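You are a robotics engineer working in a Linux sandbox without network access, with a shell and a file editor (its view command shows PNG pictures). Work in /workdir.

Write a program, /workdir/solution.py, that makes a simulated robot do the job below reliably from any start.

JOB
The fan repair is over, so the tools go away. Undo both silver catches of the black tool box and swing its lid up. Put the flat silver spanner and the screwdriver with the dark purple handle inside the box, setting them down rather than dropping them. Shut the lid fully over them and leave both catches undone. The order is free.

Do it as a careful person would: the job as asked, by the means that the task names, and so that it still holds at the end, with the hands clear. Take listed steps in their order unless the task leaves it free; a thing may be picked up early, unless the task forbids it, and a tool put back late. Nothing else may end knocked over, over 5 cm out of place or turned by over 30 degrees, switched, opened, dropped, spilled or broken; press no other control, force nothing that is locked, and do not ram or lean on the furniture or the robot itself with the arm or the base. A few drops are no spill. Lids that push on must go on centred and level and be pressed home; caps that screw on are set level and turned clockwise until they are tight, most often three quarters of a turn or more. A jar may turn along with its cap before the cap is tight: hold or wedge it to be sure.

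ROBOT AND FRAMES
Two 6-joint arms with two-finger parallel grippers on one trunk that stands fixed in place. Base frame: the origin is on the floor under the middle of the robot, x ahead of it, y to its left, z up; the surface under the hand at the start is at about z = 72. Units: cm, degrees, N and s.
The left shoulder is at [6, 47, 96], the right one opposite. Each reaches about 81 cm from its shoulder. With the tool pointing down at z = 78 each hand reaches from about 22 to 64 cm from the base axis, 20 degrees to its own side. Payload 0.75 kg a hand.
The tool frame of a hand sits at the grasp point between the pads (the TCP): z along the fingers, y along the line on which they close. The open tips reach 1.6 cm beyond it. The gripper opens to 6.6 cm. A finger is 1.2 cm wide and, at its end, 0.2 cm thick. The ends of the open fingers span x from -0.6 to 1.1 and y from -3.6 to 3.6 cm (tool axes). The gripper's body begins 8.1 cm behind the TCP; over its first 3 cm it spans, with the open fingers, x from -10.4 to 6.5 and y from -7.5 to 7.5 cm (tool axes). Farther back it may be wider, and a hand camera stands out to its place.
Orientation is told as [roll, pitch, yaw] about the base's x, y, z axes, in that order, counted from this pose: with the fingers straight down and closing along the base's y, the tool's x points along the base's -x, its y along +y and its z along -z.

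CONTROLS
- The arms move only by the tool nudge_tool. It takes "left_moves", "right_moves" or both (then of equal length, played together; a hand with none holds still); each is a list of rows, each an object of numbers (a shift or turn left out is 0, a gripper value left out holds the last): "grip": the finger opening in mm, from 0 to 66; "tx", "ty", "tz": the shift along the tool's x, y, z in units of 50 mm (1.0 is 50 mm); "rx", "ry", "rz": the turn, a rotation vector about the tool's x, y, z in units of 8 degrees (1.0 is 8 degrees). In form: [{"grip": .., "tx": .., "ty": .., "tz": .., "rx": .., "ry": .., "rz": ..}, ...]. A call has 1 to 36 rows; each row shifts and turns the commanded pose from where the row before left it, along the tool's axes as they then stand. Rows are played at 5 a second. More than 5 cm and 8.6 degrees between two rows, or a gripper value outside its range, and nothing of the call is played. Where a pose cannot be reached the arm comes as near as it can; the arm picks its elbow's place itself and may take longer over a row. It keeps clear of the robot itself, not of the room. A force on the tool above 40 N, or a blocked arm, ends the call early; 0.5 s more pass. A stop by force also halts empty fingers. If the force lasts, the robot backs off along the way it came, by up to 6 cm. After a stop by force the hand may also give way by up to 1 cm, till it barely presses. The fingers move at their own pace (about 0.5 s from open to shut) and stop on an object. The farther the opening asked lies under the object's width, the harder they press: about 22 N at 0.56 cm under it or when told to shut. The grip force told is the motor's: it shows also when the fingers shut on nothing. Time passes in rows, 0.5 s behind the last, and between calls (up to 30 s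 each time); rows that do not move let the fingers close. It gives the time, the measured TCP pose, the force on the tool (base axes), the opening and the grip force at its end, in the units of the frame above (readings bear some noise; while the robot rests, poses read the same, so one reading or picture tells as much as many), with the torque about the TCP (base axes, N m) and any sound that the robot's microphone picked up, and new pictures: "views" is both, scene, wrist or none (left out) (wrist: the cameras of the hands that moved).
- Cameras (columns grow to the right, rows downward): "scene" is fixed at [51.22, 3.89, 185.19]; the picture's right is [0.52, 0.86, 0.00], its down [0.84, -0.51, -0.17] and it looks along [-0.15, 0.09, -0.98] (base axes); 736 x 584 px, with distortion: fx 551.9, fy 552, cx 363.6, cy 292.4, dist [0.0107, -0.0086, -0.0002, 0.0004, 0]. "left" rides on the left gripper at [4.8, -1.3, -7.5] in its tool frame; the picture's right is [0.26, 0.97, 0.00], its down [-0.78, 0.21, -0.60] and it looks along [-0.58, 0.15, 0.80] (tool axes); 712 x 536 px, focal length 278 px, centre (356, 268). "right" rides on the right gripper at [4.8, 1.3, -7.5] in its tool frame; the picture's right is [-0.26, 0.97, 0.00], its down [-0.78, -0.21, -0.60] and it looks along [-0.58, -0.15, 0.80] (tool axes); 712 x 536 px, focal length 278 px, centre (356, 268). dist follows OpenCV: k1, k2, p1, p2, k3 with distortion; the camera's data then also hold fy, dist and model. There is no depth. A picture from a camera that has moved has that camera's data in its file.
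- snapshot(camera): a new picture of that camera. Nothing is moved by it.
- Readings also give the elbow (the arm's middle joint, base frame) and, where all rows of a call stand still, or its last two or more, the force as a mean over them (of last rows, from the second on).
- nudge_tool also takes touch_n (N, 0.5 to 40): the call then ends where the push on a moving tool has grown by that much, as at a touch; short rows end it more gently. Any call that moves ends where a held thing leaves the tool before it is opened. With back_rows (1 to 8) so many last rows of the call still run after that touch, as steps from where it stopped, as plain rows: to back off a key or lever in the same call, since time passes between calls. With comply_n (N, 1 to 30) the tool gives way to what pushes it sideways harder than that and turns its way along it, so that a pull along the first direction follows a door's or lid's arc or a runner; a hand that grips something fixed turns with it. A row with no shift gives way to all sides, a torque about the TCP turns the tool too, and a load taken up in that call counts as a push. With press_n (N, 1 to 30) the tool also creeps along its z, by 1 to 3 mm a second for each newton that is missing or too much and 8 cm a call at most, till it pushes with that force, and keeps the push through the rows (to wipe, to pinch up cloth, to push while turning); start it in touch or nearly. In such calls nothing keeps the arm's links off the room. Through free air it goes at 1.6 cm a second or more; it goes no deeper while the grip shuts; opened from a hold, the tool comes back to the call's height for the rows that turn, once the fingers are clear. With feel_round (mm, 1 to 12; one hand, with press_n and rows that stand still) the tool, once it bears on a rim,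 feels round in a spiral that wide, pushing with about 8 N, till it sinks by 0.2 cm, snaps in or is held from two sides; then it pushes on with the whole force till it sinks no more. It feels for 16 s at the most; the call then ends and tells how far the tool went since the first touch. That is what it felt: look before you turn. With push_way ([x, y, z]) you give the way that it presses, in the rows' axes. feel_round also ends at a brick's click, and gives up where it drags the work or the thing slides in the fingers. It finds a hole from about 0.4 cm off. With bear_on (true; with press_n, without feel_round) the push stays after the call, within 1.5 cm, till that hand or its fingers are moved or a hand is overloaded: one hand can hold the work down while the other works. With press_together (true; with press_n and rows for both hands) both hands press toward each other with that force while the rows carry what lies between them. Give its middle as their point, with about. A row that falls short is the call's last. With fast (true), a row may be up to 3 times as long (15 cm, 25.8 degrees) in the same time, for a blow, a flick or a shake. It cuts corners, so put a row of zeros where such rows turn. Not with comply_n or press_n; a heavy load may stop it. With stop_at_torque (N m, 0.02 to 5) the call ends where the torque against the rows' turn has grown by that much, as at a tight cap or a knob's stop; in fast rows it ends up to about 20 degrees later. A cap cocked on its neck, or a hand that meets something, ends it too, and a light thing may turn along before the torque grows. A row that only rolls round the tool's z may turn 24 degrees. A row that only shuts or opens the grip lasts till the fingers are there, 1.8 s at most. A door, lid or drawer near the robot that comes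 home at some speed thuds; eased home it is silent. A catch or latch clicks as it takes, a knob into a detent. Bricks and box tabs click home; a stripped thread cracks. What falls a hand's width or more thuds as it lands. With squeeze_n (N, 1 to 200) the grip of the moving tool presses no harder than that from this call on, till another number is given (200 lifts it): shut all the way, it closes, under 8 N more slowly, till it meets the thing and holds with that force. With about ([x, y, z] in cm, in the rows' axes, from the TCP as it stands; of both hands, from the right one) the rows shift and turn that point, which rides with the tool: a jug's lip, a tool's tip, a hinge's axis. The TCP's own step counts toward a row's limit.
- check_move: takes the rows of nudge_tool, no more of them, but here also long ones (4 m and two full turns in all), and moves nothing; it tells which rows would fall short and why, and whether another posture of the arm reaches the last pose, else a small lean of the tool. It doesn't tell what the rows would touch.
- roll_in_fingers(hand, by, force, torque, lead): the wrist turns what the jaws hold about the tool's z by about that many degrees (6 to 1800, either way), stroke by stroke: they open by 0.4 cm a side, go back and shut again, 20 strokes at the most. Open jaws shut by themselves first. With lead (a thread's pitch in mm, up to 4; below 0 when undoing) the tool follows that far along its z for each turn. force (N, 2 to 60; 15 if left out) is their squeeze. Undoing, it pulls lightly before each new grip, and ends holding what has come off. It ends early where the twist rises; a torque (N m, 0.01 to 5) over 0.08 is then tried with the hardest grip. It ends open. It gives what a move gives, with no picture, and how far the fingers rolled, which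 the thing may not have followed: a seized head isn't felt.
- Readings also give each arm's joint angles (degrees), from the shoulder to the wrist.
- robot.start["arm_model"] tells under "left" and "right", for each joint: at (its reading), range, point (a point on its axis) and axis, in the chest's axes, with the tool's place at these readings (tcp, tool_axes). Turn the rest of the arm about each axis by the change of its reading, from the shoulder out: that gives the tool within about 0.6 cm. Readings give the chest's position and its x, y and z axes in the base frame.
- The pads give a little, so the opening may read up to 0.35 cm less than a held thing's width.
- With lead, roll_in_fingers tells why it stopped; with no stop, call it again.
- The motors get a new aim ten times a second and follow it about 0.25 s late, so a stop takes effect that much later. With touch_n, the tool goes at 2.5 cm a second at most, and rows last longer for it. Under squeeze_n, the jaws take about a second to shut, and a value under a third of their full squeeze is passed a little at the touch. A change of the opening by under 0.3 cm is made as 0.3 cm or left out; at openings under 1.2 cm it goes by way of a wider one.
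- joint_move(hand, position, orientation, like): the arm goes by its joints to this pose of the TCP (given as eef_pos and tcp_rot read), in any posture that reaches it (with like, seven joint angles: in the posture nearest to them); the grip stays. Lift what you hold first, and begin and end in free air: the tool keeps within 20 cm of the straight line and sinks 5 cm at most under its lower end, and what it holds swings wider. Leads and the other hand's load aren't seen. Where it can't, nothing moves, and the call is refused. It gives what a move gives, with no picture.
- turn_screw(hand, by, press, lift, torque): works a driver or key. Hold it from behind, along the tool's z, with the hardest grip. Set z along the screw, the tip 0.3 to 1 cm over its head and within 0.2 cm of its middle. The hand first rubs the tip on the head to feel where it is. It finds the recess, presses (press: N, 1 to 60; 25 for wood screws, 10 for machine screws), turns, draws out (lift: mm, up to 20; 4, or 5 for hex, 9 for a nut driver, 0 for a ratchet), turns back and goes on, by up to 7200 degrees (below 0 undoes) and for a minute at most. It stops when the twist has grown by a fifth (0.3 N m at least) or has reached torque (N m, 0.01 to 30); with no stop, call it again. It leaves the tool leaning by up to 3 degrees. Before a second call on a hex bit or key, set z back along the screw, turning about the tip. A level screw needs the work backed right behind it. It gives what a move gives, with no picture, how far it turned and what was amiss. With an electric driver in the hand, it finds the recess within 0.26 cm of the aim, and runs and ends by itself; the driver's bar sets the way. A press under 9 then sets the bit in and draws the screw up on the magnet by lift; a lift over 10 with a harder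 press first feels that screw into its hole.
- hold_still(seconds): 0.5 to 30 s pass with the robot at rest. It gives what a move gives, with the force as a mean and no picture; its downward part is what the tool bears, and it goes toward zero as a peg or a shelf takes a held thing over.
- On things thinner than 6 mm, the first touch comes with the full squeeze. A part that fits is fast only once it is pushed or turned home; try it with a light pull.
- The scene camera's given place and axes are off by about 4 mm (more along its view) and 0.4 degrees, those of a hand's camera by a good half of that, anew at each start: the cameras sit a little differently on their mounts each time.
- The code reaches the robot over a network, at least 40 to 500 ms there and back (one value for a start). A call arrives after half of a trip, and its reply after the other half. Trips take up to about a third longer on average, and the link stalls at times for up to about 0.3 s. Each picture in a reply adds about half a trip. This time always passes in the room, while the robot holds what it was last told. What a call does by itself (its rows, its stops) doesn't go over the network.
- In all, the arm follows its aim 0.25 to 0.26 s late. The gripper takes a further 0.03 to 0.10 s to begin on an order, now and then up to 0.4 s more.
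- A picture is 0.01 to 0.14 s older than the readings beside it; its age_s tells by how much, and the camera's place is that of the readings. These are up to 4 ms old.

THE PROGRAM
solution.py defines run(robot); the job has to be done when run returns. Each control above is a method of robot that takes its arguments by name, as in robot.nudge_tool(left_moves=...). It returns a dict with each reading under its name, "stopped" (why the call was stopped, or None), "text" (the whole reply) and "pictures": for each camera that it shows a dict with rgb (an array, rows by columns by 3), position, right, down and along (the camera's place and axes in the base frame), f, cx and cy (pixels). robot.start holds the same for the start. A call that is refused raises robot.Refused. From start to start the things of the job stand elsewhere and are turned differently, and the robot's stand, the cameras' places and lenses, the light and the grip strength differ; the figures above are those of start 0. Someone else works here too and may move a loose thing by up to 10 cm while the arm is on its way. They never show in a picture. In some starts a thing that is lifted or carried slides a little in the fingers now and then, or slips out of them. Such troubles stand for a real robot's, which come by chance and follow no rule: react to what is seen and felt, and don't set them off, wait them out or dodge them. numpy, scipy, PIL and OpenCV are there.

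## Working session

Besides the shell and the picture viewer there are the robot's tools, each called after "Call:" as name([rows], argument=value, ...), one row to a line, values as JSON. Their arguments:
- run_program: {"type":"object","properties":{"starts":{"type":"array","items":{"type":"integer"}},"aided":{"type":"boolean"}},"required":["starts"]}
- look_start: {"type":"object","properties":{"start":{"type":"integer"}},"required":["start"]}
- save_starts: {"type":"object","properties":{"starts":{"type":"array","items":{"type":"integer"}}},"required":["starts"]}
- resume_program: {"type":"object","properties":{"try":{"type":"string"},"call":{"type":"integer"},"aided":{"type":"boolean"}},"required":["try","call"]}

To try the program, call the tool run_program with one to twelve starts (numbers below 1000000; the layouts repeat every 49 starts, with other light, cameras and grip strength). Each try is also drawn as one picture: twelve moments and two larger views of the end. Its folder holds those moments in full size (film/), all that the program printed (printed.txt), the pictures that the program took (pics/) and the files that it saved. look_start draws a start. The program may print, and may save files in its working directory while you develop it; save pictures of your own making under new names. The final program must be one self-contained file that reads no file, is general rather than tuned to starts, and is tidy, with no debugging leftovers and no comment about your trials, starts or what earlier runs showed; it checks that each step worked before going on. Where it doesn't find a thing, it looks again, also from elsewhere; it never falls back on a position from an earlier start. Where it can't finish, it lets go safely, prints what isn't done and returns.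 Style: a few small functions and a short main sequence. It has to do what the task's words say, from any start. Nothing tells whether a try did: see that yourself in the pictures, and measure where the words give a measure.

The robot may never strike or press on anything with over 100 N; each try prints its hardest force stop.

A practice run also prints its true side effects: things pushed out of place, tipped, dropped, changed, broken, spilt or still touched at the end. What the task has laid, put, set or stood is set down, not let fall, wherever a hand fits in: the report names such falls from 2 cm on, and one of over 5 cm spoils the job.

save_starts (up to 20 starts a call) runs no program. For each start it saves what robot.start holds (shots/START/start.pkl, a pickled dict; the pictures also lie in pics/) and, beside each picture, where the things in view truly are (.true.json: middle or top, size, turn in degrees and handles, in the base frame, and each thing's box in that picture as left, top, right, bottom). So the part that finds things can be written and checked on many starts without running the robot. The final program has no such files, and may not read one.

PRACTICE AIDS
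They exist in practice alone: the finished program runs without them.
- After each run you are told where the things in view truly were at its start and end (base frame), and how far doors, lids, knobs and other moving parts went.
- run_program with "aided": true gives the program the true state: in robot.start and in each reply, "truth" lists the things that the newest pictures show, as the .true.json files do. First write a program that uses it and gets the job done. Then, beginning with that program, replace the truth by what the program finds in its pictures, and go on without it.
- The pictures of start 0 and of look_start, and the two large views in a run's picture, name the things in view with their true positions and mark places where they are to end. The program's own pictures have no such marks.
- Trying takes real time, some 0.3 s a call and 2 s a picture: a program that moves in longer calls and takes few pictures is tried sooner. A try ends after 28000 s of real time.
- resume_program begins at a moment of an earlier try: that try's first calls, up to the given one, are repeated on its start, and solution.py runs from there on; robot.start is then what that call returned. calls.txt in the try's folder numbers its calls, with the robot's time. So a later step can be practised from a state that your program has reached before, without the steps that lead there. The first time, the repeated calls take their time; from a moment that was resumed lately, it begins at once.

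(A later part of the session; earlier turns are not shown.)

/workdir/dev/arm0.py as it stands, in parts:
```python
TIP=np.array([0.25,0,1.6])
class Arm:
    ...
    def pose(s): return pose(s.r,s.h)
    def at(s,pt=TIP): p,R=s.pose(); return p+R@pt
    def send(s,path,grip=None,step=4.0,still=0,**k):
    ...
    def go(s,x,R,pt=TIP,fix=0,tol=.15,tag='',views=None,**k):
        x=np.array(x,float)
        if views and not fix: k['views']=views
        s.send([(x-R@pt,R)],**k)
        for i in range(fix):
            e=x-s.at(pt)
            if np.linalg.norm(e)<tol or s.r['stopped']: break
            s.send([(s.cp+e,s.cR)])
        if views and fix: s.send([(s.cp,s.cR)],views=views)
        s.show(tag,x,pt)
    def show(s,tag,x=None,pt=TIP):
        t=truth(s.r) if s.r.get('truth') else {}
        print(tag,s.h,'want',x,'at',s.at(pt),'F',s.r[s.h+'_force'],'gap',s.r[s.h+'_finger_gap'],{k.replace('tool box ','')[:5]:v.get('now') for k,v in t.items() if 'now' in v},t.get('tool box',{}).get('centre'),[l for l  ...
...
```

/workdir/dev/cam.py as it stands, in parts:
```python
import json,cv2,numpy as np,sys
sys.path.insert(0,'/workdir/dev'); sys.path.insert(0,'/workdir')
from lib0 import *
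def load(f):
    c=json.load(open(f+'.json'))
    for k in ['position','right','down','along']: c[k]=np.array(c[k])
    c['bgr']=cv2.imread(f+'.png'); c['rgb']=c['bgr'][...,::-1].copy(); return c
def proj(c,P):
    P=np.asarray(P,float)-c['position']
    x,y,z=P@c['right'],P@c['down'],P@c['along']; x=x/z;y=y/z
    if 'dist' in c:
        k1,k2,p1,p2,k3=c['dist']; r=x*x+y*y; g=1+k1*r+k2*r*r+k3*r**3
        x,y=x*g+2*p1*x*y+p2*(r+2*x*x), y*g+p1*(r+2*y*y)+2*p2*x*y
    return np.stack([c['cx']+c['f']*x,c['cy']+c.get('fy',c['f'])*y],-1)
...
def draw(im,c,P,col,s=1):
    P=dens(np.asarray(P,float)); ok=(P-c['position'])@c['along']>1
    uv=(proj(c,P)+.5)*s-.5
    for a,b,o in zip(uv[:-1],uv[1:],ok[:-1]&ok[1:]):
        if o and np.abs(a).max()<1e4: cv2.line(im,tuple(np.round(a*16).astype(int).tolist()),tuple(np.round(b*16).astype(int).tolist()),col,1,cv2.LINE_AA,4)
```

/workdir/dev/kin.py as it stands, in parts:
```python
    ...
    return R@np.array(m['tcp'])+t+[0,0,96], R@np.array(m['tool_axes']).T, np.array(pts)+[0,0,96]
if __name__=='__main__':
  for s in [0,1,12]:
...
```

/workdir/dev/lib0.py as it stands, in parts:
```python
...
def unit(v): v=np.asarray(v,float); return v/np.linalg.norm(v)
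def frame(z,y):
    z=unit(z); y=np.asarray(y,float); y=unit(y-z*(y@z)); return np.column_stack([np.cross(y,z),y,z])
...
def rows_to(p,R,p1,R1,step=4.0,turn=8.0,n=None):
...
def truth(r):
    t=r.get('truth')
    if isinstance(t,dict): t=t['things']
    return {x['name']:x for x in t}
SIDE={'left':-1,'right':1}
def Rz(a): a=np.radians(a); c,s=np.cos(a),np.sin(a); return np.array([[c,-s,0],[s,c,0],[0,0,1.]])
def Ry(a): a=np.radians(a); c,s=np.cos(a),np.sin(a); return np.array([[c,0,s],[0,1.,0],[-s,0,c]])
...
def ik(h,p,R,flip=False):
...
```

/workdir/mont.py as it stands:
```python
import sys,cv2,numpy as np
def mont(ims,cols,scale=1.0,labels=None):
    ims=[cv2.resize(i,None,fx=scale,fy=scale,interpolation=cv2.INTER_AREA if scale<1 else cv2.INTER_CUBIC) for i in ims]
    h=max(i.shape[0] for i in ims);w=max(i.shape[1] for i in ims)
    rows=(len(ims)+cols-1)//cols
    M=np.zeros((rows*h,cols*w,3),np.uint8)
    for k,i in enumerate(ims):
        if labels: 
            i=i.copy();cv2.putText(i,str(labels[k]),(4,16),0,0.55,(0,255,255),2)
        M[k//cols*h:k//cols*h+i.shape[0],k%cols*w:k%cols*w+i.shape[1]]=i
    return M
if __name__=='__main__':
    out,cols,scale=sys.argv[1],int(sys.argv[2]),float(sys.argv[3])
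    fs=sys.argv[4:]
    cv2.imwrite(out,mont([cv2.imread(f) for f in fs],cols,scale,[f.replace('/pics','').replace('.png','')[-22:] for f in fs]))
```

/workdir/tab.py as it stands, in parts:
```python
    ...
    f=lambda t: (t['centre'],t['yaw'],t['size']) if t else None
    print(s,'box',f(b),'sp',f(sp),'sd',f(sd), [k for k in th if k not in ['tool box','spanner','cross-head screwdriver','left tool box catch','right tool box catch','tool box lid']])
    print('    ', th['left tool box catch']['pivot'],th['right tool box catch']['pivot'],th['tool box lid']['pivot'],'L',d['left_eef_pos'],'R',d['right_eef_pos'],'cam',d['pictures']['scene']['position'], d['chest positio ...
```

View /workdir/v/a.png

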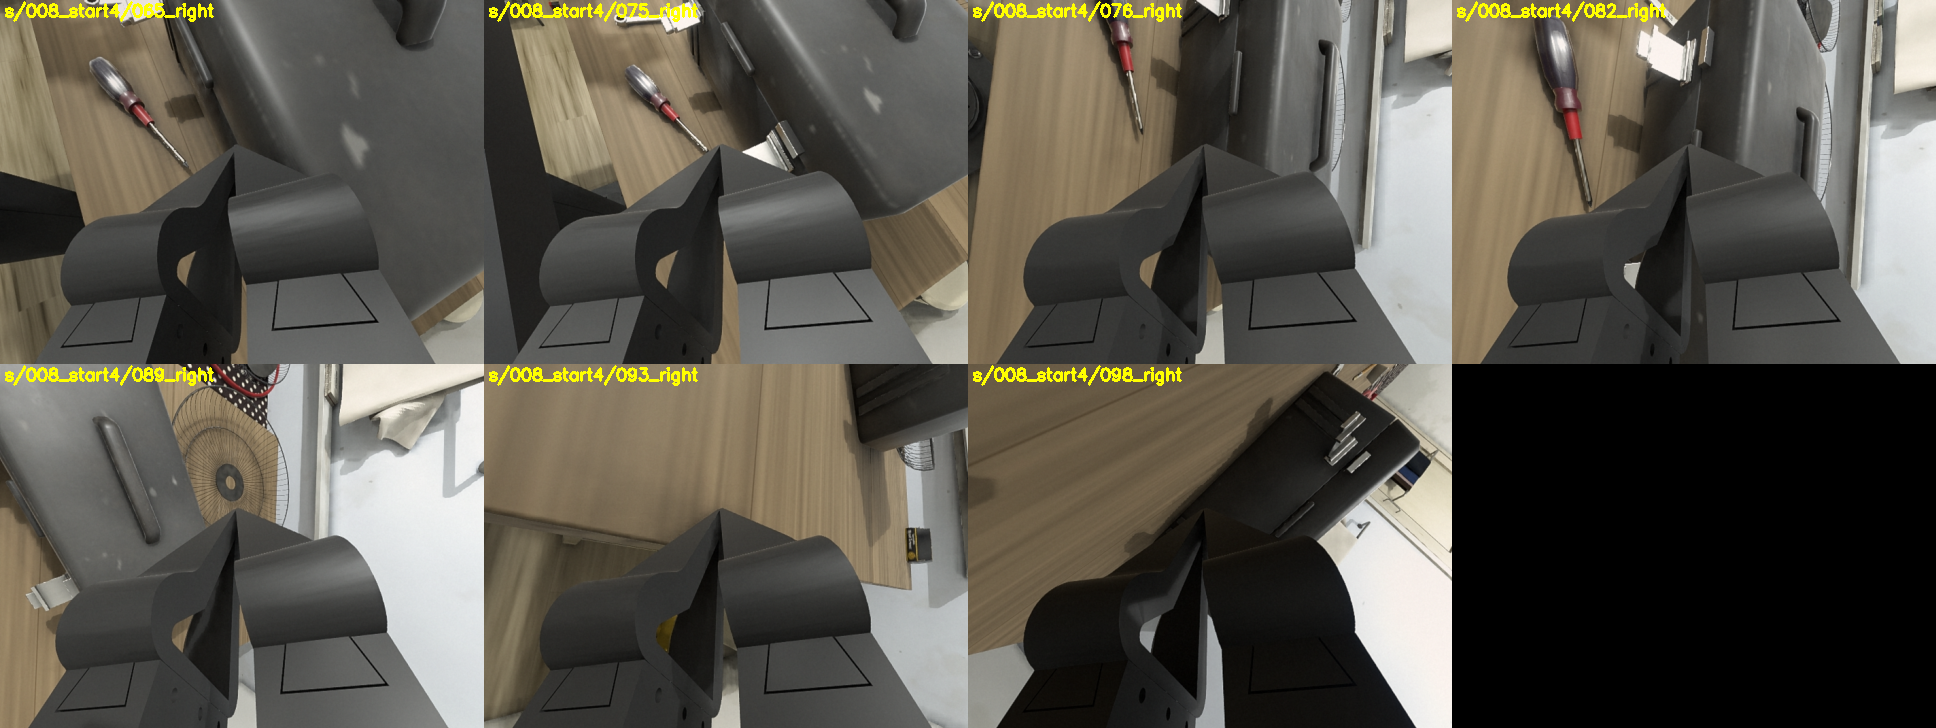

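```bash
cd /workdir; python3 - <<'E'
import sys; sys.path.insert(0,'dev')
from cam import *
from mont import mont
ims=[]
for s in [29,26,27,21]:
    c=load(f'shots/{s}/pics/000_scene'); im=cv2.resize(c['bgr'],None,fx=1.2,fy=1.2)
    im=(255*(im/255.)**.7).astype(np.uint8)
    for z,col in [(83.3,(0,255,0)),(79,(0,0,255))]:
        draw(im,c,[[18,-58,z],[18,58,z],[-18,58,z],[-18,-58,z],[18,-58,z]],col,1.2)
    ims.append(im)
cv2.imwrite('v/a.png',mont(ims,2))
E
```

```text
(no output)
```

View /workdir/v/a.png

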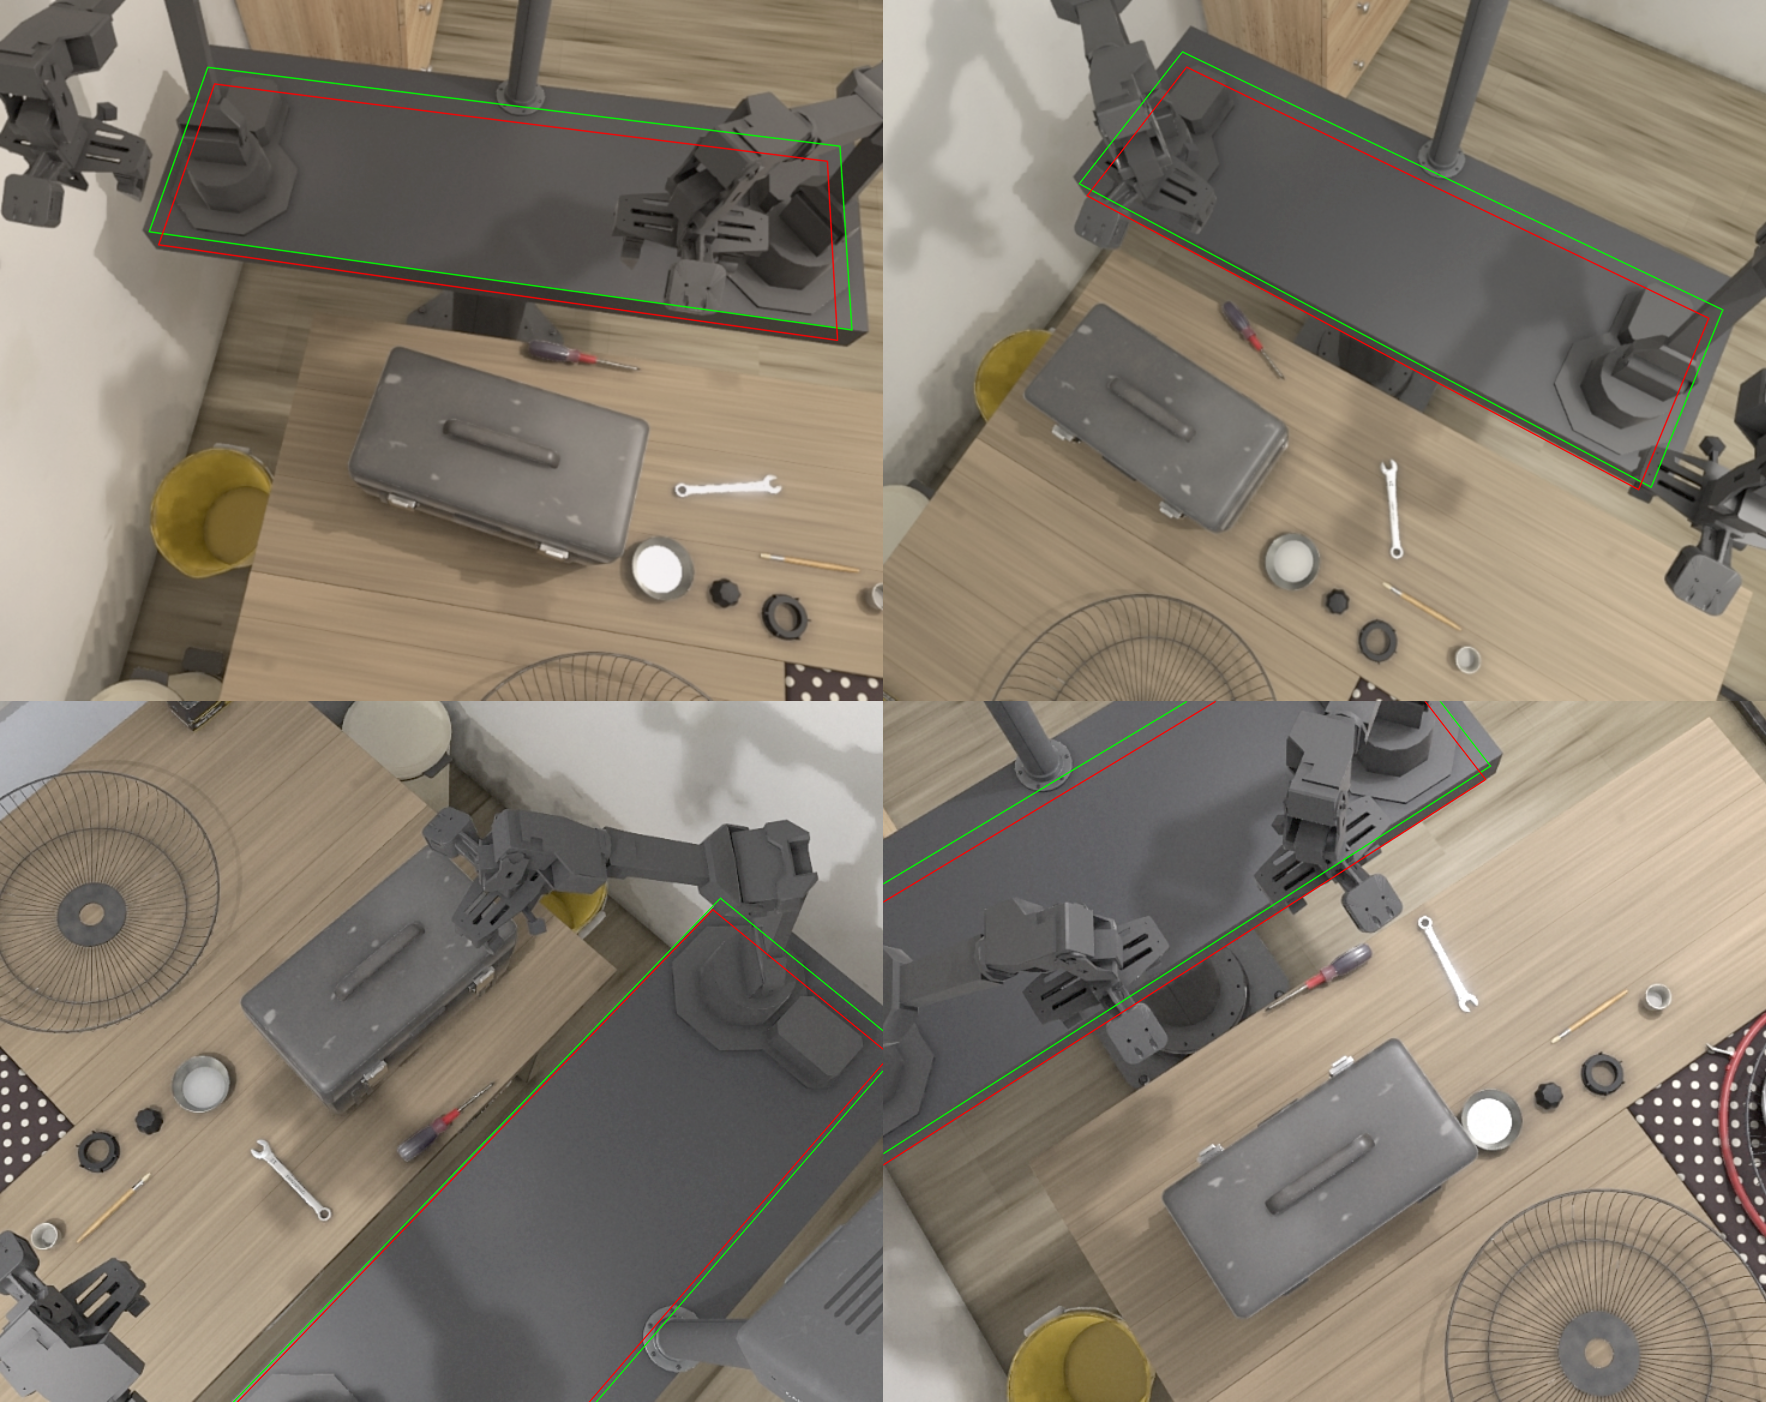

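```bash
cd /workdir; python3 - <<'E'
import sys; sys.path.insert(0,'dev')
from cam import *
from mont import mont
ims=[]
fs=['shots/1/pics/000_scene','shots/9/pics/000_scene','shots/11/pics/000_scene','shots/3/pics/000_scene','runs/004_start0/pics/004_right','runs/007_start4/pics/006_right','runs/007_start4/pics/034_left','shots/17/pics/000_left']
for f in fs:
    c=load(f); a=cv2.GaussianBlur(c['rgb'].astype(np.float32),(0,0),.8)+4
    w=np.log(a[...,0]/a[...,2])
    ims.append(cv2.applyColorMap(np.clip((w+.2)/1.0*255,0,255).astype(np.uint8),cv2.COLORMAP_TURBO))
cv2.imwrite('v/a.png',mont(ims,4,.66))
E
```

```text
(no output)
```

View /workdir/v/a.png

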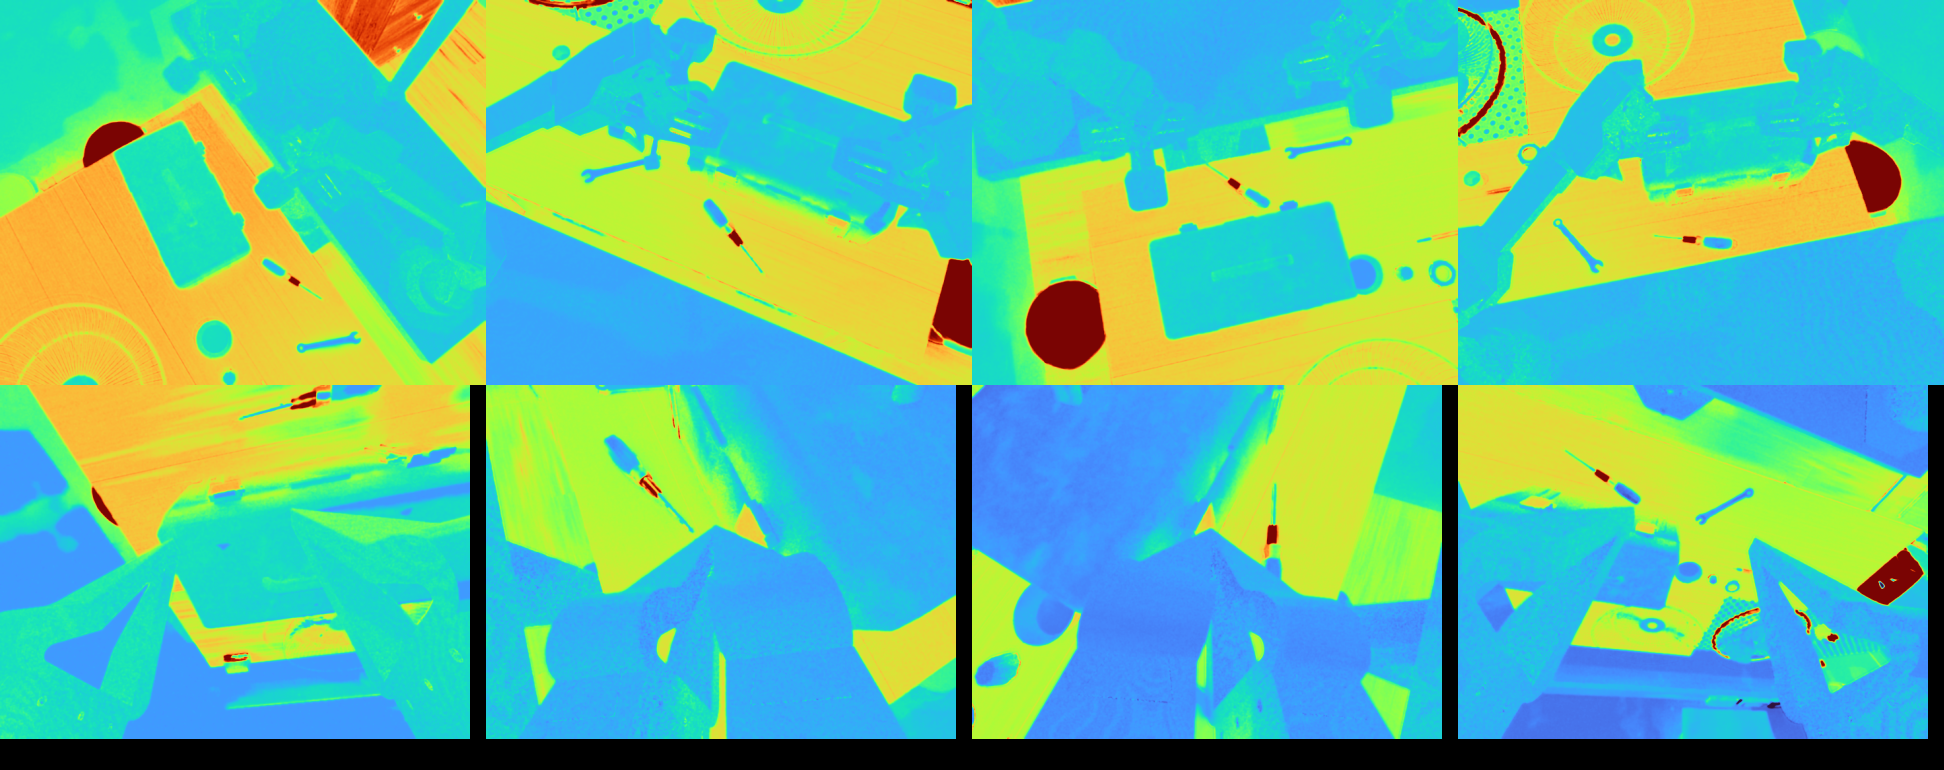

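```bash
cd /workdir; python3 - <<'E'
import sys; sys.path.insert(0,'dev')
from cam import *
for s in range(0,40,3):
    d=pickle.load(open(f'shots/{s}/start.pkl','rb'))
    o=[]
    for h in ['left','right']:
        c=d['pictures'][h]; p,R=pose(d,h)
        o+= [R.T@(c['position']-p), R.T@c['along'], R.T@c['right'],c['f'],c['cx'],c['rgb'].shape, 'dist' in c]
    c=d['pictures']['scene']
    print(s,*o,'|',c['f'],c['cx'],c['cy'],c['rgb'].shape,c.get('dist'),c.get('model'))
E
python3 mont.py v/a.png 4 0.6 $(for i in 1 2 3 5 7 8 10 13; do echo shots/$i/pics/000_right.png; done)
```

```text
0 [ 4.75 -1.15 -7.42] [-0.58  0.15  0.8 ] [0.26 0.97 0.  ] 278.1 356.0 (536, 712, 3) False [ 4.66  1.35 -7.37] [-0.58 -0.15  0.8 ] [-0.26  0.97  0.  ] 278.1 356.0 (536, 712, 3) False | 551.9 363.6 292.4 (584, 736, 3) [ 0.01 -0.01 -0.    0.    0.  ] radial
3 [ 4.85 -1.2  -7.48] [-0.58  0.15  0.8 ] [0.26 0.97 0.  ] 278.1 356.0 (536, 712, 3) False [ 4.75  1.37 -7.43] [-0.58 -0.16  0.8 ] [-0.26  0.97  0.  ] 278.1 356.0 (536, 712, 3) False | 680.1 363.6 292.4 (584, 736, 3) [ 0.01 -0.01 -0.    0.    0.  ] radial
6 [ 4.86 -1.26 -7.46] [-0.58  0.15  0.8 ] [ 0.26  0.97 -0.  ] 278.1 356.0 (536, 712, 3) False [ 4.77  1.35 -7.4 ] [-0.58 -0.15  0.8 ] [-0.26  0.97  0.  ] 278.1 356.0 (536, 712, 3) False | 687.9 363.6 292.4 (584, 736, 3) [ 0.01 -0.01 -0.    0.    0.  ] radial
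9 [ 4.87 -1.33 -7.46] [-0.58  0.15  0.8 ] [ 0.26  0.97 -0.  ] 278.1 356.0 (536, 712, 3) False [ 4.92  1.32 -7.37] [-0.58 -0.15  0.8 ] [-0.26  0.97  0.  ] 278.1 356.0 (536, 712, 3) False | 777.4 363.6 292.4 (584, 736, 3) [ 0.01 -0.01 -0.    0.    0.  ] radial
12 [ 4.74 -1.35 -7.44] [-0.58  0.15  0.8 ] [0.26 0.97 0.  ] 278.1 356.0 (536, 712, 3) False [ 4.82  1.19 -7.4 ] [-0.58 -0.15  0.8 ] [-0.26  0.97  0.  ] 278.1 356.0 (536, 712, 3) False | 777.1 363.6 292.4 (584, 736, 3) [ 0.01 -0.01 -0.    0.    0.  ] radial
15 [ 4.79 -1.17 -7.43] [-0.58  0.15  0.8 ] [0.26 0.97 0.  ] 278.1 356.0 (536, 712, 3) False [ 4.69  1.34 -7.4 ] [-0.58 -0.15  0.8 ] [-0.26  0.97 -0.  ] 278.1 356.0 (536, 712, 3) False | 770.9 363.6 292.4 (584, 736, 3) [ 0.01 -0.01 -0.    0.    0.  ] radial
18 [ 4.68 -1.19 -7.46] [-0.58  0.15  0.8 ] [ 0.26  0.97 -0.  ] 278.1 356.0 (536, 712, 3) False [ 4.68  1.24 -7.4 ] [-0.58 -0.15  0.8 ] [-0.26  0.97 -0.  ] 278.1 356.0 (536, 712, 3) False | 778.2 363.6 292.4 (584, 736, 3) [ 0.01 -0.01 -0.    0.    0.  ] radial
21 [ 4.84 -1.35 -7.45] [-0.58  0.15  0.8 ] [0.26 0.97 0.  ] 278.1 356.0 (536, 712, 3) False [ 4.91  1.29 -7.37] [-0.58 -0.15  0.8 ] [-0.26  0.97 -0.  ] 278.1 356.0 (536, 712, 3) False | 763.3 363.6 292.4 (584, 736, 3) [ 0.01 -0.01 -0.    0.    0.  ] radial
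24 [ 4.86 -1.24 -7.45] [-0.58  0.15  0.8 ] [0.26 0.97 0.  ] 278.1 356.0 (536, 712, 3) False [ 4.82  1.35 -7.39] [-0.58 -0.15  0.8 ] [-0.26  0.97  0.  ] 278.1 356.0 (536, 712, 3) False | 556.7 363.6 292.4 (584, 736, 3) [ 0.01 -0.01 -0.    0.    0.  ] radial
27 [ 4.88 -1.29 -7.48] [-0.58  0.15  0.8 ] [ 0.26  0.97 -0.  ] 278.1 356.0 (536, 712, 3) False [ 4.83  1.37 -7.39] [-0.58 -0.15  0.8 ] [-0.26  0.97 -0.  ] 278.1 356.0 (536, 712, 3) False | 778.2 363.6 292.4 (584, 736, 3) [ 0.01 -0.01 -0.    0.    0.  ] radial
30 [ 4.7  -1.37 -7.43] [-0.58  0.15  0.8 ] [0.26 0.97 0.  ] 278.1 356.0 (536, 712, 3) False [ 4.8   1.14 -7.38] [-0.58 -0.15  0.8 ] [-0.26  0.97  0.  ] 278.1 356.0 (536, 712, 3) False | 778.2 363.6 292.4 (584, 736, 3) [ 0.01 -0.01 -0.    0.    0.  ] radial
33 [ 4.87 -1.24 -7.46] [-0.58  0.15  0.8 ] [0.26 0.97 0.  ] 278.1 356.0 (536, 712, 3) False [ 4.82  1.35 -7.4 ] [-0.58 -0.15  0.8 ] [-0.25  0.97 -0.  ] 278.1 356.0 (536, 712, 3) False | 579.9 363.6 292.4 (584, 736, 3) [ 0.01 -0.01 -0.    0.    0.  ] radial
36 [ 4.78 -1.16 -7.45] [-0.58  0.15  0.8 ] [0.26 0.97 0.  ] 278.1 356.0 (536, 712, 3) False [ 4.66  1.34 -7.41] [-0.58 -0.15  0.8 ] [-0.26  0.97  0.  ] 278.1 356.0 (536, 712, 3) False | 738.5 363.6 292.4 (584, 736, 3) [ 0.01 -0.01 -0.    0.    0.  ] radial
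39 [ 4.74 -1.37 -7.49] [-0.58  0.15  0.8 ] [0.26 0.97 0.  ] 278.1 356.0 (536, 712, 3) False [ 4.82  1.21 -7.39] [-0.58 -0.15  0.8 ] [-0.26  0.97 -0.  ] 278.1 356.0 (536, 712, 3) False | 633.3 363.6 292.4 (584, 736, 3) [ 0.01 -0.01 -0.    0.    0.  ] radial
```

View /workdir/v/a.png

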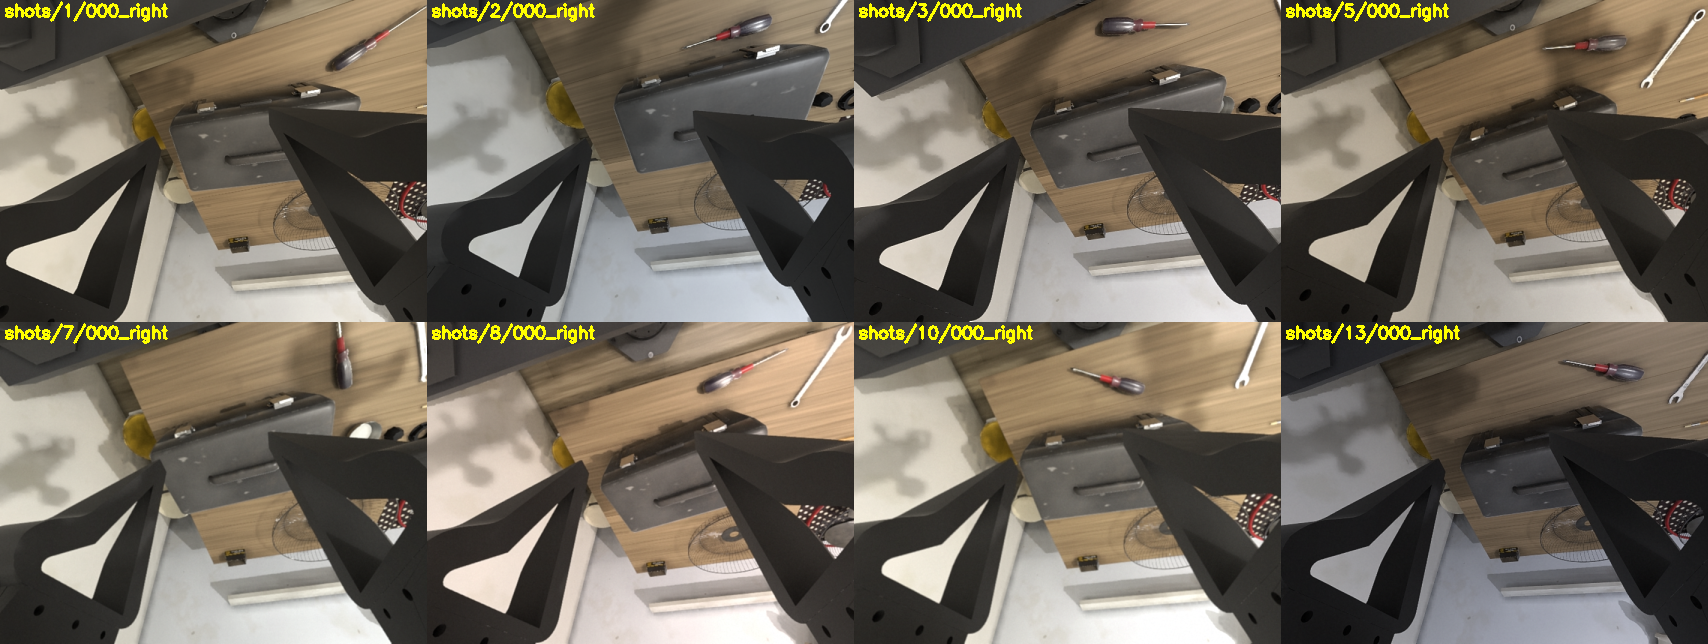

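```bash
cd /workdir; cat > dev/fitlid.py <<'E'
import sys; sys.path.insert(0,'/workdir/dev')
from cam import *
from scipy.ndimage import map_coordinates
from scipy.optimize import least_squares
def true_things(s):
    th={}
    for c in ['left','right','scene']:
        for t in json.load(open(f'/workdir/shots/{s}/pics/000_{c}.true.json'))['things']: th[t['name']]=t
    return th
def true_box(th):
    l,r,p=[np.array(th[k]['pivot']) for k in ('left tool box catch','right tool box catch','tool box lid')]
    c=((l+r)/2+p)/2; a=(l-r)[:2]; n=((l+r)/2-p)[:2]
    ang=np.angle(complex(*n)+complex(*a)*1j)
    return np.array([c[0],c[1],np.degrees(ang)])   # angle of the front normal
def warm(c,s=.7):
    a=cv2.GaussianBlur(c['rgb'].astype(np.float32),(0,0),s)+4
    return np.log(a[...,0]/a[...,2])
def edges(C,box,shape,n=16):
    a,b,H,rt=shape; R=Rz(box[2]); o=np.array([box[0],box[1],0]); Cl=R.T@(C-o); P=[];M=[];OK=[]
    for out,half,along,L in (([1,0,0],b,[0,1,0],a),([-1,0,0],b,[0,1,0],a),([0,1,0],a,[1,0,0],b),([0,-1,0],a,[1,0,0],b)):
        out=np.array(out,float);along=np.array(along,float)
        ax=out*(half-rt)+[0,0,H-rt]; d=Cl-ax; dx,dz=d@out,d[2]; D=np.hypot(dx,dz)
        t=np.arctan2(dz,dx)-np.arccos(rt/D); m=np.cos(t)*out+np.sin(t)*np.array([0,0,1.])
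        for s in np.linspace(-L+3,L-3,int(n*L/10)):
            P.append(ax+rt*m+s*along);M.append(m);OK.append(t>-0.02)
    return np.array(P)@R.T+o,np.array(M)@R.T,np.array(OK)
def measure(c,W,P,M,rng=6):
    uv=proj(c,P); nr=proj(c,P+.05*M)-uv
    T=np.cross(M,[0,0,1.]); T/=np.linalg.norm(T,axis=1)[:,None]; t=proj(c,P+.05*T)-uv; t/=np.linalg.norm(t,axis=1)[:,None]
    nr-=t*(nr*t).sum(1)[:,None]; nr/=np.linalg.norm(nr,axis=1)[:,None]
    s=np.arange(-rng-2,rng+2.1,.25); pts=uv[:,None]+s[None,:,None]*nr[:,None]
    v=map_coordinates(W,[pts[...,1],pts[...,0]],order=1,cval=np.nan)
    g=np.nan_to_num(v[:,8:]-v[:,:-8],nan=-1); k=g.argmax(1); 
    return uv+s[4:-4][k][:,None]*nr,nr,g.max(1)
if __name__=='__main__':
    shape=np.array([20,10.4,89.3,1.]); D=[]
    for s in range(40):
        c=load(f'/workdir/shots/{s}/pics/000_scene'); D.append([c,warm(c),true_box(true_things(s)),np.zeros(3)])
    for it,rng in enumerate([9,5,3,3]):
        obs=[]
        for c,W,box,e in D:
            P,M,ok=edges(c['position'],box+e,shape); q,nr,g=measure(c,W,P,M,rng); obs.append((q,nr,ok&(g>.12)))
        def res(x):
            sh=np.r_[x[:3],1.0];out=[]
            for i,((c,W,box,e),(q,nr,ok)) in enumerate(zip(D,obs)):
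                P,M,_=edges(c['position'],box+x[3+3*i:6+3*i],sh); out.append((((proj(c,P)-q)*nr).sum(1))[ok]); out.append(x[3+3*i:6+3*i]/[.6,.6,.4]*2)
            return np.concatenate(out)
        x=np.r_[shape[:3],np.concatenate([d[3] for d in D])]
        r=least_squares(res,x,loss='soft_l1',f_scale=.5,max_nfev=6); x=r.x; shape[:3]=x[:3]
        for i,d in enumerate(D): d[3]=x[3+3*i:6+3*i]
        print(shape,np.median(abs(r.fun)))
    E=np.array([d[3] for d in D]); print(E.mean(0),E.std(0),abs(E).max(0))
E
sed -i 's/for s in np.linspace(-L+3,L-3,int(n\*L\/10))/for s in np.linspace(-L+3,L-3,n*(2 if L>15 else 1))/' dev/fitlid.py; time python3 dev/fitlid.py
```

```text
[19.98 10.25 89.35  1.  ] 0.6552828552229154
[19.95 10.3  89.1   1.  ] 0.40795464303982776
[20.   10.31 88.94  1.  ] 0.3629568369803423
[20.03 10.33 88.74  1.  ] 0.29704154029633995
[ 0.07 -0.11  0.03] [0.55 0.46 0.2 ] [1.23 1.23 0.65]
real	0m28.343s
user	0m28.591s
sys	0m0.365s
```

```bash
cd /workdir; sed -n 1,80p runs/008_start4/calls.txt | tr '\n' ';' | cut -c1-1500; cat >> dev/lib0.py <<'E'
def fk(h,q):
    s=SIDE[h]; A=Rz(s*q[0]); e=np.array([6,-47*s,96])+A@Ry(q[1])@[5.95,0,30]; F=A@Ry(q[1]+q[3]); w=e+30*F[:,2]
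    R=F@Rz(s*q[4])@Ry(q[5])@Rz(s*q[6]); return w+19.97*R[:,2],R
LO=np.array([-170,-100,0,14,-170,8,-170]);HI=np.array([170,68,0,174,170,122,170])
def okq(q): return q is not None and (q>=LO-1e-6).all() and (q<=HI+1e-6).all()
E
python3 - <<'E'
import re
s=open('/workdir/dev/arm0.py').read()
s=s.replace("        x=np.array(x,float)\n","        x=np.array(x,float)\n        assert okq(ik(s.h,x-R@pt,R)),ik(s.h,x-R@pt,R)\n")
s=s.replace("            if np.linalg.norm(e)<tol or","            if np.linalg.norm(e)<tol or np.linalg.norm(e)>2.5 or")
s=s.replace("    def show(","""    def jgo(s,x,R,pt=TIP,**k):
        q0=ik(s.h,s.cp,s.cR); q1=ik(s.h,np.array(x,float)-R@pt,R); assert okq(q1),q1
        n=int(np.ceil(abs(q1-q0).max()/4))+1
        s.send([fk(s.h,q0+(q1-q0)*t) for t in np.linspace(0,1,n+1)[1:]],**k); s.show('jgo',x,pt)
    def show(""")
open('/workdir/dev/arm0.py','w').write(s)
E
cat > dev/e6.py <<'E'
def run(robot):
    st={'r':robot.start}; A=Arm(robot,'right',st); L=Arm(robot,'left',st)
    A.go(A.at()+[0,0,14],A.cR)
    R=frame([0,.5,-.87],[-1,0,0]); 
    if R[2,0]<0: R=frame([0,.5,-.87],[1,0,0])
    c=np.array([52.7,-9,91.6]); Z=np.zeros(3)
    A.jgo(c+[0,-4,8],R,Z,grip=66,views='wrist')
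    A.go(c,R,Z,fix=3,views='both')
    A.send([(A.cp,A.cR)],grip=0,still=4,views='wrist'); A.show('gripped')
    piv=np.array([62.9,-9,84.4])
    for ang in (10,20,30,40):
        Q=Ry(ang); A.go(piv+Q@(c-piv)+[0,0,1],Ry(ang*.5)@R,Z,tag=str(ang))
    A.send([(A.cp,A.cR)],views='both')
    A.send([(A.cp,A.cR)],grip=66); A.show('released')
    for i in range(3): st['r']=robot.hold_still(seconds=.5); A.show('wait')
E
cat dev/lib0.py dev/arm0.py dev/e6.py > solution.py; python3 - <<'E'
import sys; sys.path.insert(0,'/workdir/dev')
from lib0 import *
R=frame([0,.5,-.87],[1,0,0]); print(R)
c=np.array([52.7,-9,91.6]);piv=np.array([62.9,-9,84.4])
for ang in (0,10,20,30,40): print(ik('right',piv+Ry(ang)@(c-piv)+[0,0,1],Ry(ang*.5)@R))
E
```

```text
1 3.4 s nudge_tool;2 4.6 s nudge_tool;3 5.4 s nudge_tool;4 6.2 s nudge_tool;5 7.0 s nudge_tool;6 7.9 s nudge_tool;7 8.7 s nudge_tool;8 9.5 s nudge_tool;9 10.3 s nudge_tool;10 11.1 s nudge_tool;11 11.9 s nudge_tool;12 12.7 s nudge_tool;13 13.6 s nudge_tool;14 14.4 s nudge_tool;15 15.2 s nudge_tool;16 16.0 s nudge_tool;17 16.8 s nudge_tool;18 17.6 s nudge_tool;19 18.5 s nudge_tool;20 19.3 s nudge_tool;21 20.1 s nudge_tool;22 20.9 s nudge_tool;23 21.6 s nudge_tool;24 22.9 s nudge_tool;25 25.1 s nudge_tool;26 28.8 s nudge_tool;27 30.0 s nudge_tool;28 30.8 s nudge_tool;29 31.6 s nudge_tool;30 32.4 s nudge_tool;31 33.2 s nudge_tool;32 34.0 s nudge_tool;33 34.9 s nudge_tool;34 35.7 s nudge_tool;35 36.5 s nudge_tool;36 37.3 s nudge_tool;37 38.1 s nudge_tool;38 39.0 s nudge_tool;39 39.8 s nudge_tool;40 40.6 s nudge_tool;41 41.4 s nudge_tool;42 42.2 s nudge_tool;43 43.1 s nudge_tool;44 43.9 s nudge_tool;45 44.7 s nudge_tool;46 45.5 s nudge_tool;47 46.3 s nudge_tool;48 47.5 s nudge_tool;49 49.9 s nudge_tool;50 51.7 s nudge_tool;51 52.9 s nudge_tool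;52 53.7 s nudge_tool;53 54.5 s nudge_tool;54 55.4 s nudge_tool;55 56.2 s nudge_tool;56 57.0 s nudge_tool;57 57.8 s nudge_tool;58 59.1 s nudge_tool;59 59.9 s nudge_tool;60 60.7 s nudge_tool;61 61.5 s nudge_tool;62 62.3 s nudge_tool;63 63.1 s nudge_tool;64 64.3 s nudge_tool;65 66.3 s nudge_tool;66 67.3 s nudge_tool;67 68.3 s nudge_tool;68 69.1 s nudge_tool;69 69.9 s nudge_tool;70 70.7 s nudge_tool;71 72.8 s nudge_tool;72 74.8 s nudge_tool;73 76
[[-0.    1.    0.  ]
 [ 0.87  0.    0.5 ]
 [ 0.5   0.   -0.87]]
[ 30.99  42.81   0.    54.96  27.39  68.2  113.82]
[ 29.48  50.83   0.    36.92  28.43  81.64 119.26]
None
None
None
```

```bash
cd /workdir; cat > dev/e7.py <<'E'
def both(robot,st,A,L,pa,pl,**k):
    ra=[];rl=[]
    for (p1,R1),(p2,R2) in zip(pa,pl):
        ra+=rows_to(A.cp,A.cR,p1,R1,n=1); rl+=rows_to(L.cp,L.cR,p2,R2,n=1); A.cp,A.cR,L.cp,L.cR=p1,R1,p2,R2
    r=st['r']=robot.nudge_tool(left_moves=rl,right_moves=ra,**k)
    if r['stopped']:
        print('STOP',r['stopped']); A.cp,A.cR=A.pose(); L.cp,L.cR=L.pose()
def run(robot):
    st={'r':robot.start}; A=Arm(robot,'right',st); L=Arm(robot,'left',st)
    t=truth(robot.start); piv=np.array(t['tool box lid']['pivot']); u=unit(t['tool box lid']['axis']); n=np.cross([0,0,1.],u); up=np.array([0,0,1.])
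    print(piv,u,n)
    A.go(A.at()+[0,0,14],A.cR)
    def spot(ang,sg,out): return piv+Rot.from_rotvec(u*np.radians(ang)).apply(14*n+2.3*up)+sg*(20+out)*u
    Rs={}
    for a,sg in ((A,-1),(L,1)):
        R=frame([.45,-sg*.8,-.4],np.cross([.45,-sg*.8,-.4],up)); Rs[sg]=R
        print(R,[ik(a.h,spot(g,sg,0)-R@TIP,R) for g in (0,50,105)])
        a.jgo(spot(0,sg,5)+10*up,R,grip=0)
        a.go(spot(0,sg,3),R,fix=2,views='both')
    for out in (2,1.5,1,.5,0,-.5,-1,-1.5):
        both(robot,st,A,L,[(spot(0,-1,out)-Rs[-1]@TIP,Rs[-1])],[(spot(0,1,out)-Rs[1]@TIP,Rs[1])])
        A.show(str(out),spot(0,-1,out));L.show(str(out),spot(0,1,out))
    for g in range(5,41,5):
        both(robot,st,A,L,[(spot(g,-1,out)-Rs[-1]@TIP,Rs[-1])],[(spot(g,1,out)-Rs[1]@TIP,Rs[1])],views='both' if g==40 else 'none')
        A.show(str(g),spot(g,-1,out));L.show(str(g),spot(g,1,out))
    out=2
    both(robot,st,A,L,[(spot(g,-1,out)-Rs[-1]@TIP,Rs[-1])],[(spot(g,1,out)-Rs[1]@TIP,Rs[1])]); A.show('rel')
    for i in range(3): st['r']=robot.hold_still(seconds=.5); A.show('wait')
E
cat dev/lib0.py dev/arm0.py dev/e7.py > solution.py
```

```text
(no output)
```

Call:
resume_program(try="runs/008_start4", call=64, aided=true)

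```text
start 4: the program ran to its end; ended at 96 s after 30 calls; force stops 1, the hardest at 44 N; side effects: none; picture: runs/009_start4/film.png
truly, at the start (base frame, cm): left tool box catch middle [39.6, 6.2, 84.3], turned to 0.0 degrees (shut 0.0, open 100.0); right tool box catch middle [39.6, -16.2, 84.3], turned to 0.0 degrees (shut 0.0, open 100.0); tool box lid middle [50.8, -5.0, 88.7], turned to -0.0 degrees (shut 0.0, open 105.0); spanner middle [39.8, 20.7, 72.4], turned -7.0 degrees; tool box middle [50.9, -5.0, 78.1], turned -90.0 degrees; cross-head screwdriver middle [33.6, -0.7, 73.5], turned -71.0 degrees
truly, at the end (base frame, cm): left tool box catch middle [39.5, 7.5, 81.4], turned to 100.0 degrees (shut 0.0, open 100.0); right tool box catch middle [39.3, -14.9, 81.4], turned to 100.0 degrees (shut 0.0, open 100.0); tool box lid middle [51.8, -3.8, 88.7], turned to -0.0 degrees (shut 0.0, open 105.0); spanner middle [39.8, 20.7, 72.4], turned -7.0 degrees; tool box middle [51.9, -3.8, 78.1], turned -91.0 degrees; cross-head screwdriver middle [33.6, -0.7, 73.5], turned -71.0 degrees; steel parts dish middle [58.0, 22.0, 73.3], turned -90.0 degrees; spinner nut middle [60.0, 32.0, 73.3], turned -90.0 degrees; guard nut middle [62.0, 41.0, 72.8], turned -90.0 degrees
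truly, parts that move: left tool box catch turns from 0 (shut) to 100 (open) degrees: 0 at the start, 0 to 100 on the way, 100 at the end; right tool box catch turns from 0 (shut) to 100 (open) degrees: 0 at the start, 0 to 100 on the way, 100 at the end; tool box lid turns from 0 (shut) to 105 (open) degrees: -0 at the start, -0 to 16.8 on the way, -0 at the end
.2   89.46] F [-2.3, -19.4, -7.2] gap 0.0 {'left ': 100.0, 'right': 100.0, 'lid': -0.0} [51.9, -3.9, 78.1] [] 87.8
15 left want [49.67 13.9  90.25] at [50.54 15.87 88.12] F [-2.8, 15.5, -7.4] gap 0.0 {'left ': 100.0, 'right': 100.0, 'lid': -0.0} [51.9, -3.9, 78.1] [] 87.8
20 right want [ 50.23 -23.1   91.35] at [ 50.59 -25.12  90.21] F [-1.0, -17.5, -10.3] gap 0.0 {'left ': 100.0, 'right': 100.0, 'lid': -0.0} [51.9, -3.9, 78.1] [] 88.6
20 left want [50.23 13.9  91.35] at [51.15 15.72 89.22] F [-2.6, 14.2, -8.9] gap 0.0 {'left ': 100.0, 'right': 100.0, 'lid': -0.0} [51.9, -3.9, 78.1] [] 88.6
25 right want [ 50.88 -23.1   92.4 ] at [ 51.07 -25.04  90.53] F [-1.3, -16.2, -13.4] gap 0.0 {'left ': 100.0, 'right': 100.0, 'lid': 1.2} [51.9, -3.9, 78.2] [] 89.4
25 left want [50.88 13.9  92.4 ] at [51.61 15.75 89.54] F [-2.4, 12.9, -11.7] gap 0.0 {'left ': 100.0, 'right': 100.0, 'lid': 1.2} [51.9, -3.9, 78.2] [] 89.4
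30 right want [ 51.63 -23.1   93.39] at [ 51.88 -25.    91.39] F [-0.8, -17.1, -13.7] gap 0.0 {'left ': 100.0, 'right': 100.0, 'lid': 5.3} [51.9, -3.8, 78.1] [] 90.2
30 left want [51.63 13.9  93.39] at [52.25 15.76 90.28] F [-1.6, 13.6, -11.4] gap 0.0 {'left ': 100.0, 'right': 100.0, 'lid': 5.3} [51.9, -3.8, 78.1] [] 90.2
35 right want [ 52.45 -23.1   94.31] at [ 52.83 -25.02  92.44] F [-0.7, -16.5, -12.4] gap 0.0 {'left ': 100.0, 'right': 100.0, 'lid': 10.6} [51.9, -3.8, 78.1] [] 91.0
35 left want [52.45 13.9  94.31] at [53.15 15.75 91.21] F [-2.5, 13.6, -10.4] gap 0.0 {'left ': 100.0, 'right': 100.0, 'lid': 10.6} [51.9, -3.8, 78.1] [] 91.0
40 right want [ 53.35 -23.1   95.16] at [ 53.77 -25.02  93.62] F [-1.0, -14.8, -9.8] gap 0.0 {'left ': 100.0, 'right': 100.0, 'lid': 16.8} [51.9, -3.8, 78.1] [] 91.8
40 left want [53.35 13.9  95.16] at [54.06 15.75 92.19] F [-6.6, 13.6, -9.5] gap 0.0 {'left ': 100.0, 'right': 100.0, 'lid': 16.8} [51.9, -3.8, 78.1] [] 91.8
rel right want None at [ 53.31 -26.23  94.42] F [14.7, 2.8, -5.7] gap 0.0 {'left ': 100.0, 'right': 100.0, 'lid': -0.0} [51.9, -3.8, 78.1] ['heard: thud'] 92.8
wait right want None at [ 53.27 -26.33  94.41] F [12.8, 2.8, -6.2] gap 0.0 {'left ': 100.0, 'right': 100.0, 'lid': -0.0} [51.9, -3.8, 78.1] [] 93.9
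wait right want None at [ 53.25 -26.34  94.41] F [12.0, 3.0, -6.8] gap 0.0 {'left ': 100.0, 'right': 100.0, 'lid': -0.0} [51.9, -3.8, 78.1] [] 95.0
wait right want None at [ 53.24 -26.35  94.43] F [12.0, 3.2, -6.0] gap 0.0 {'left ': 100.0, 'right': 100.0, 'lid': -0.0} [51.9, -3.8, 78.1] [] 96.0
```

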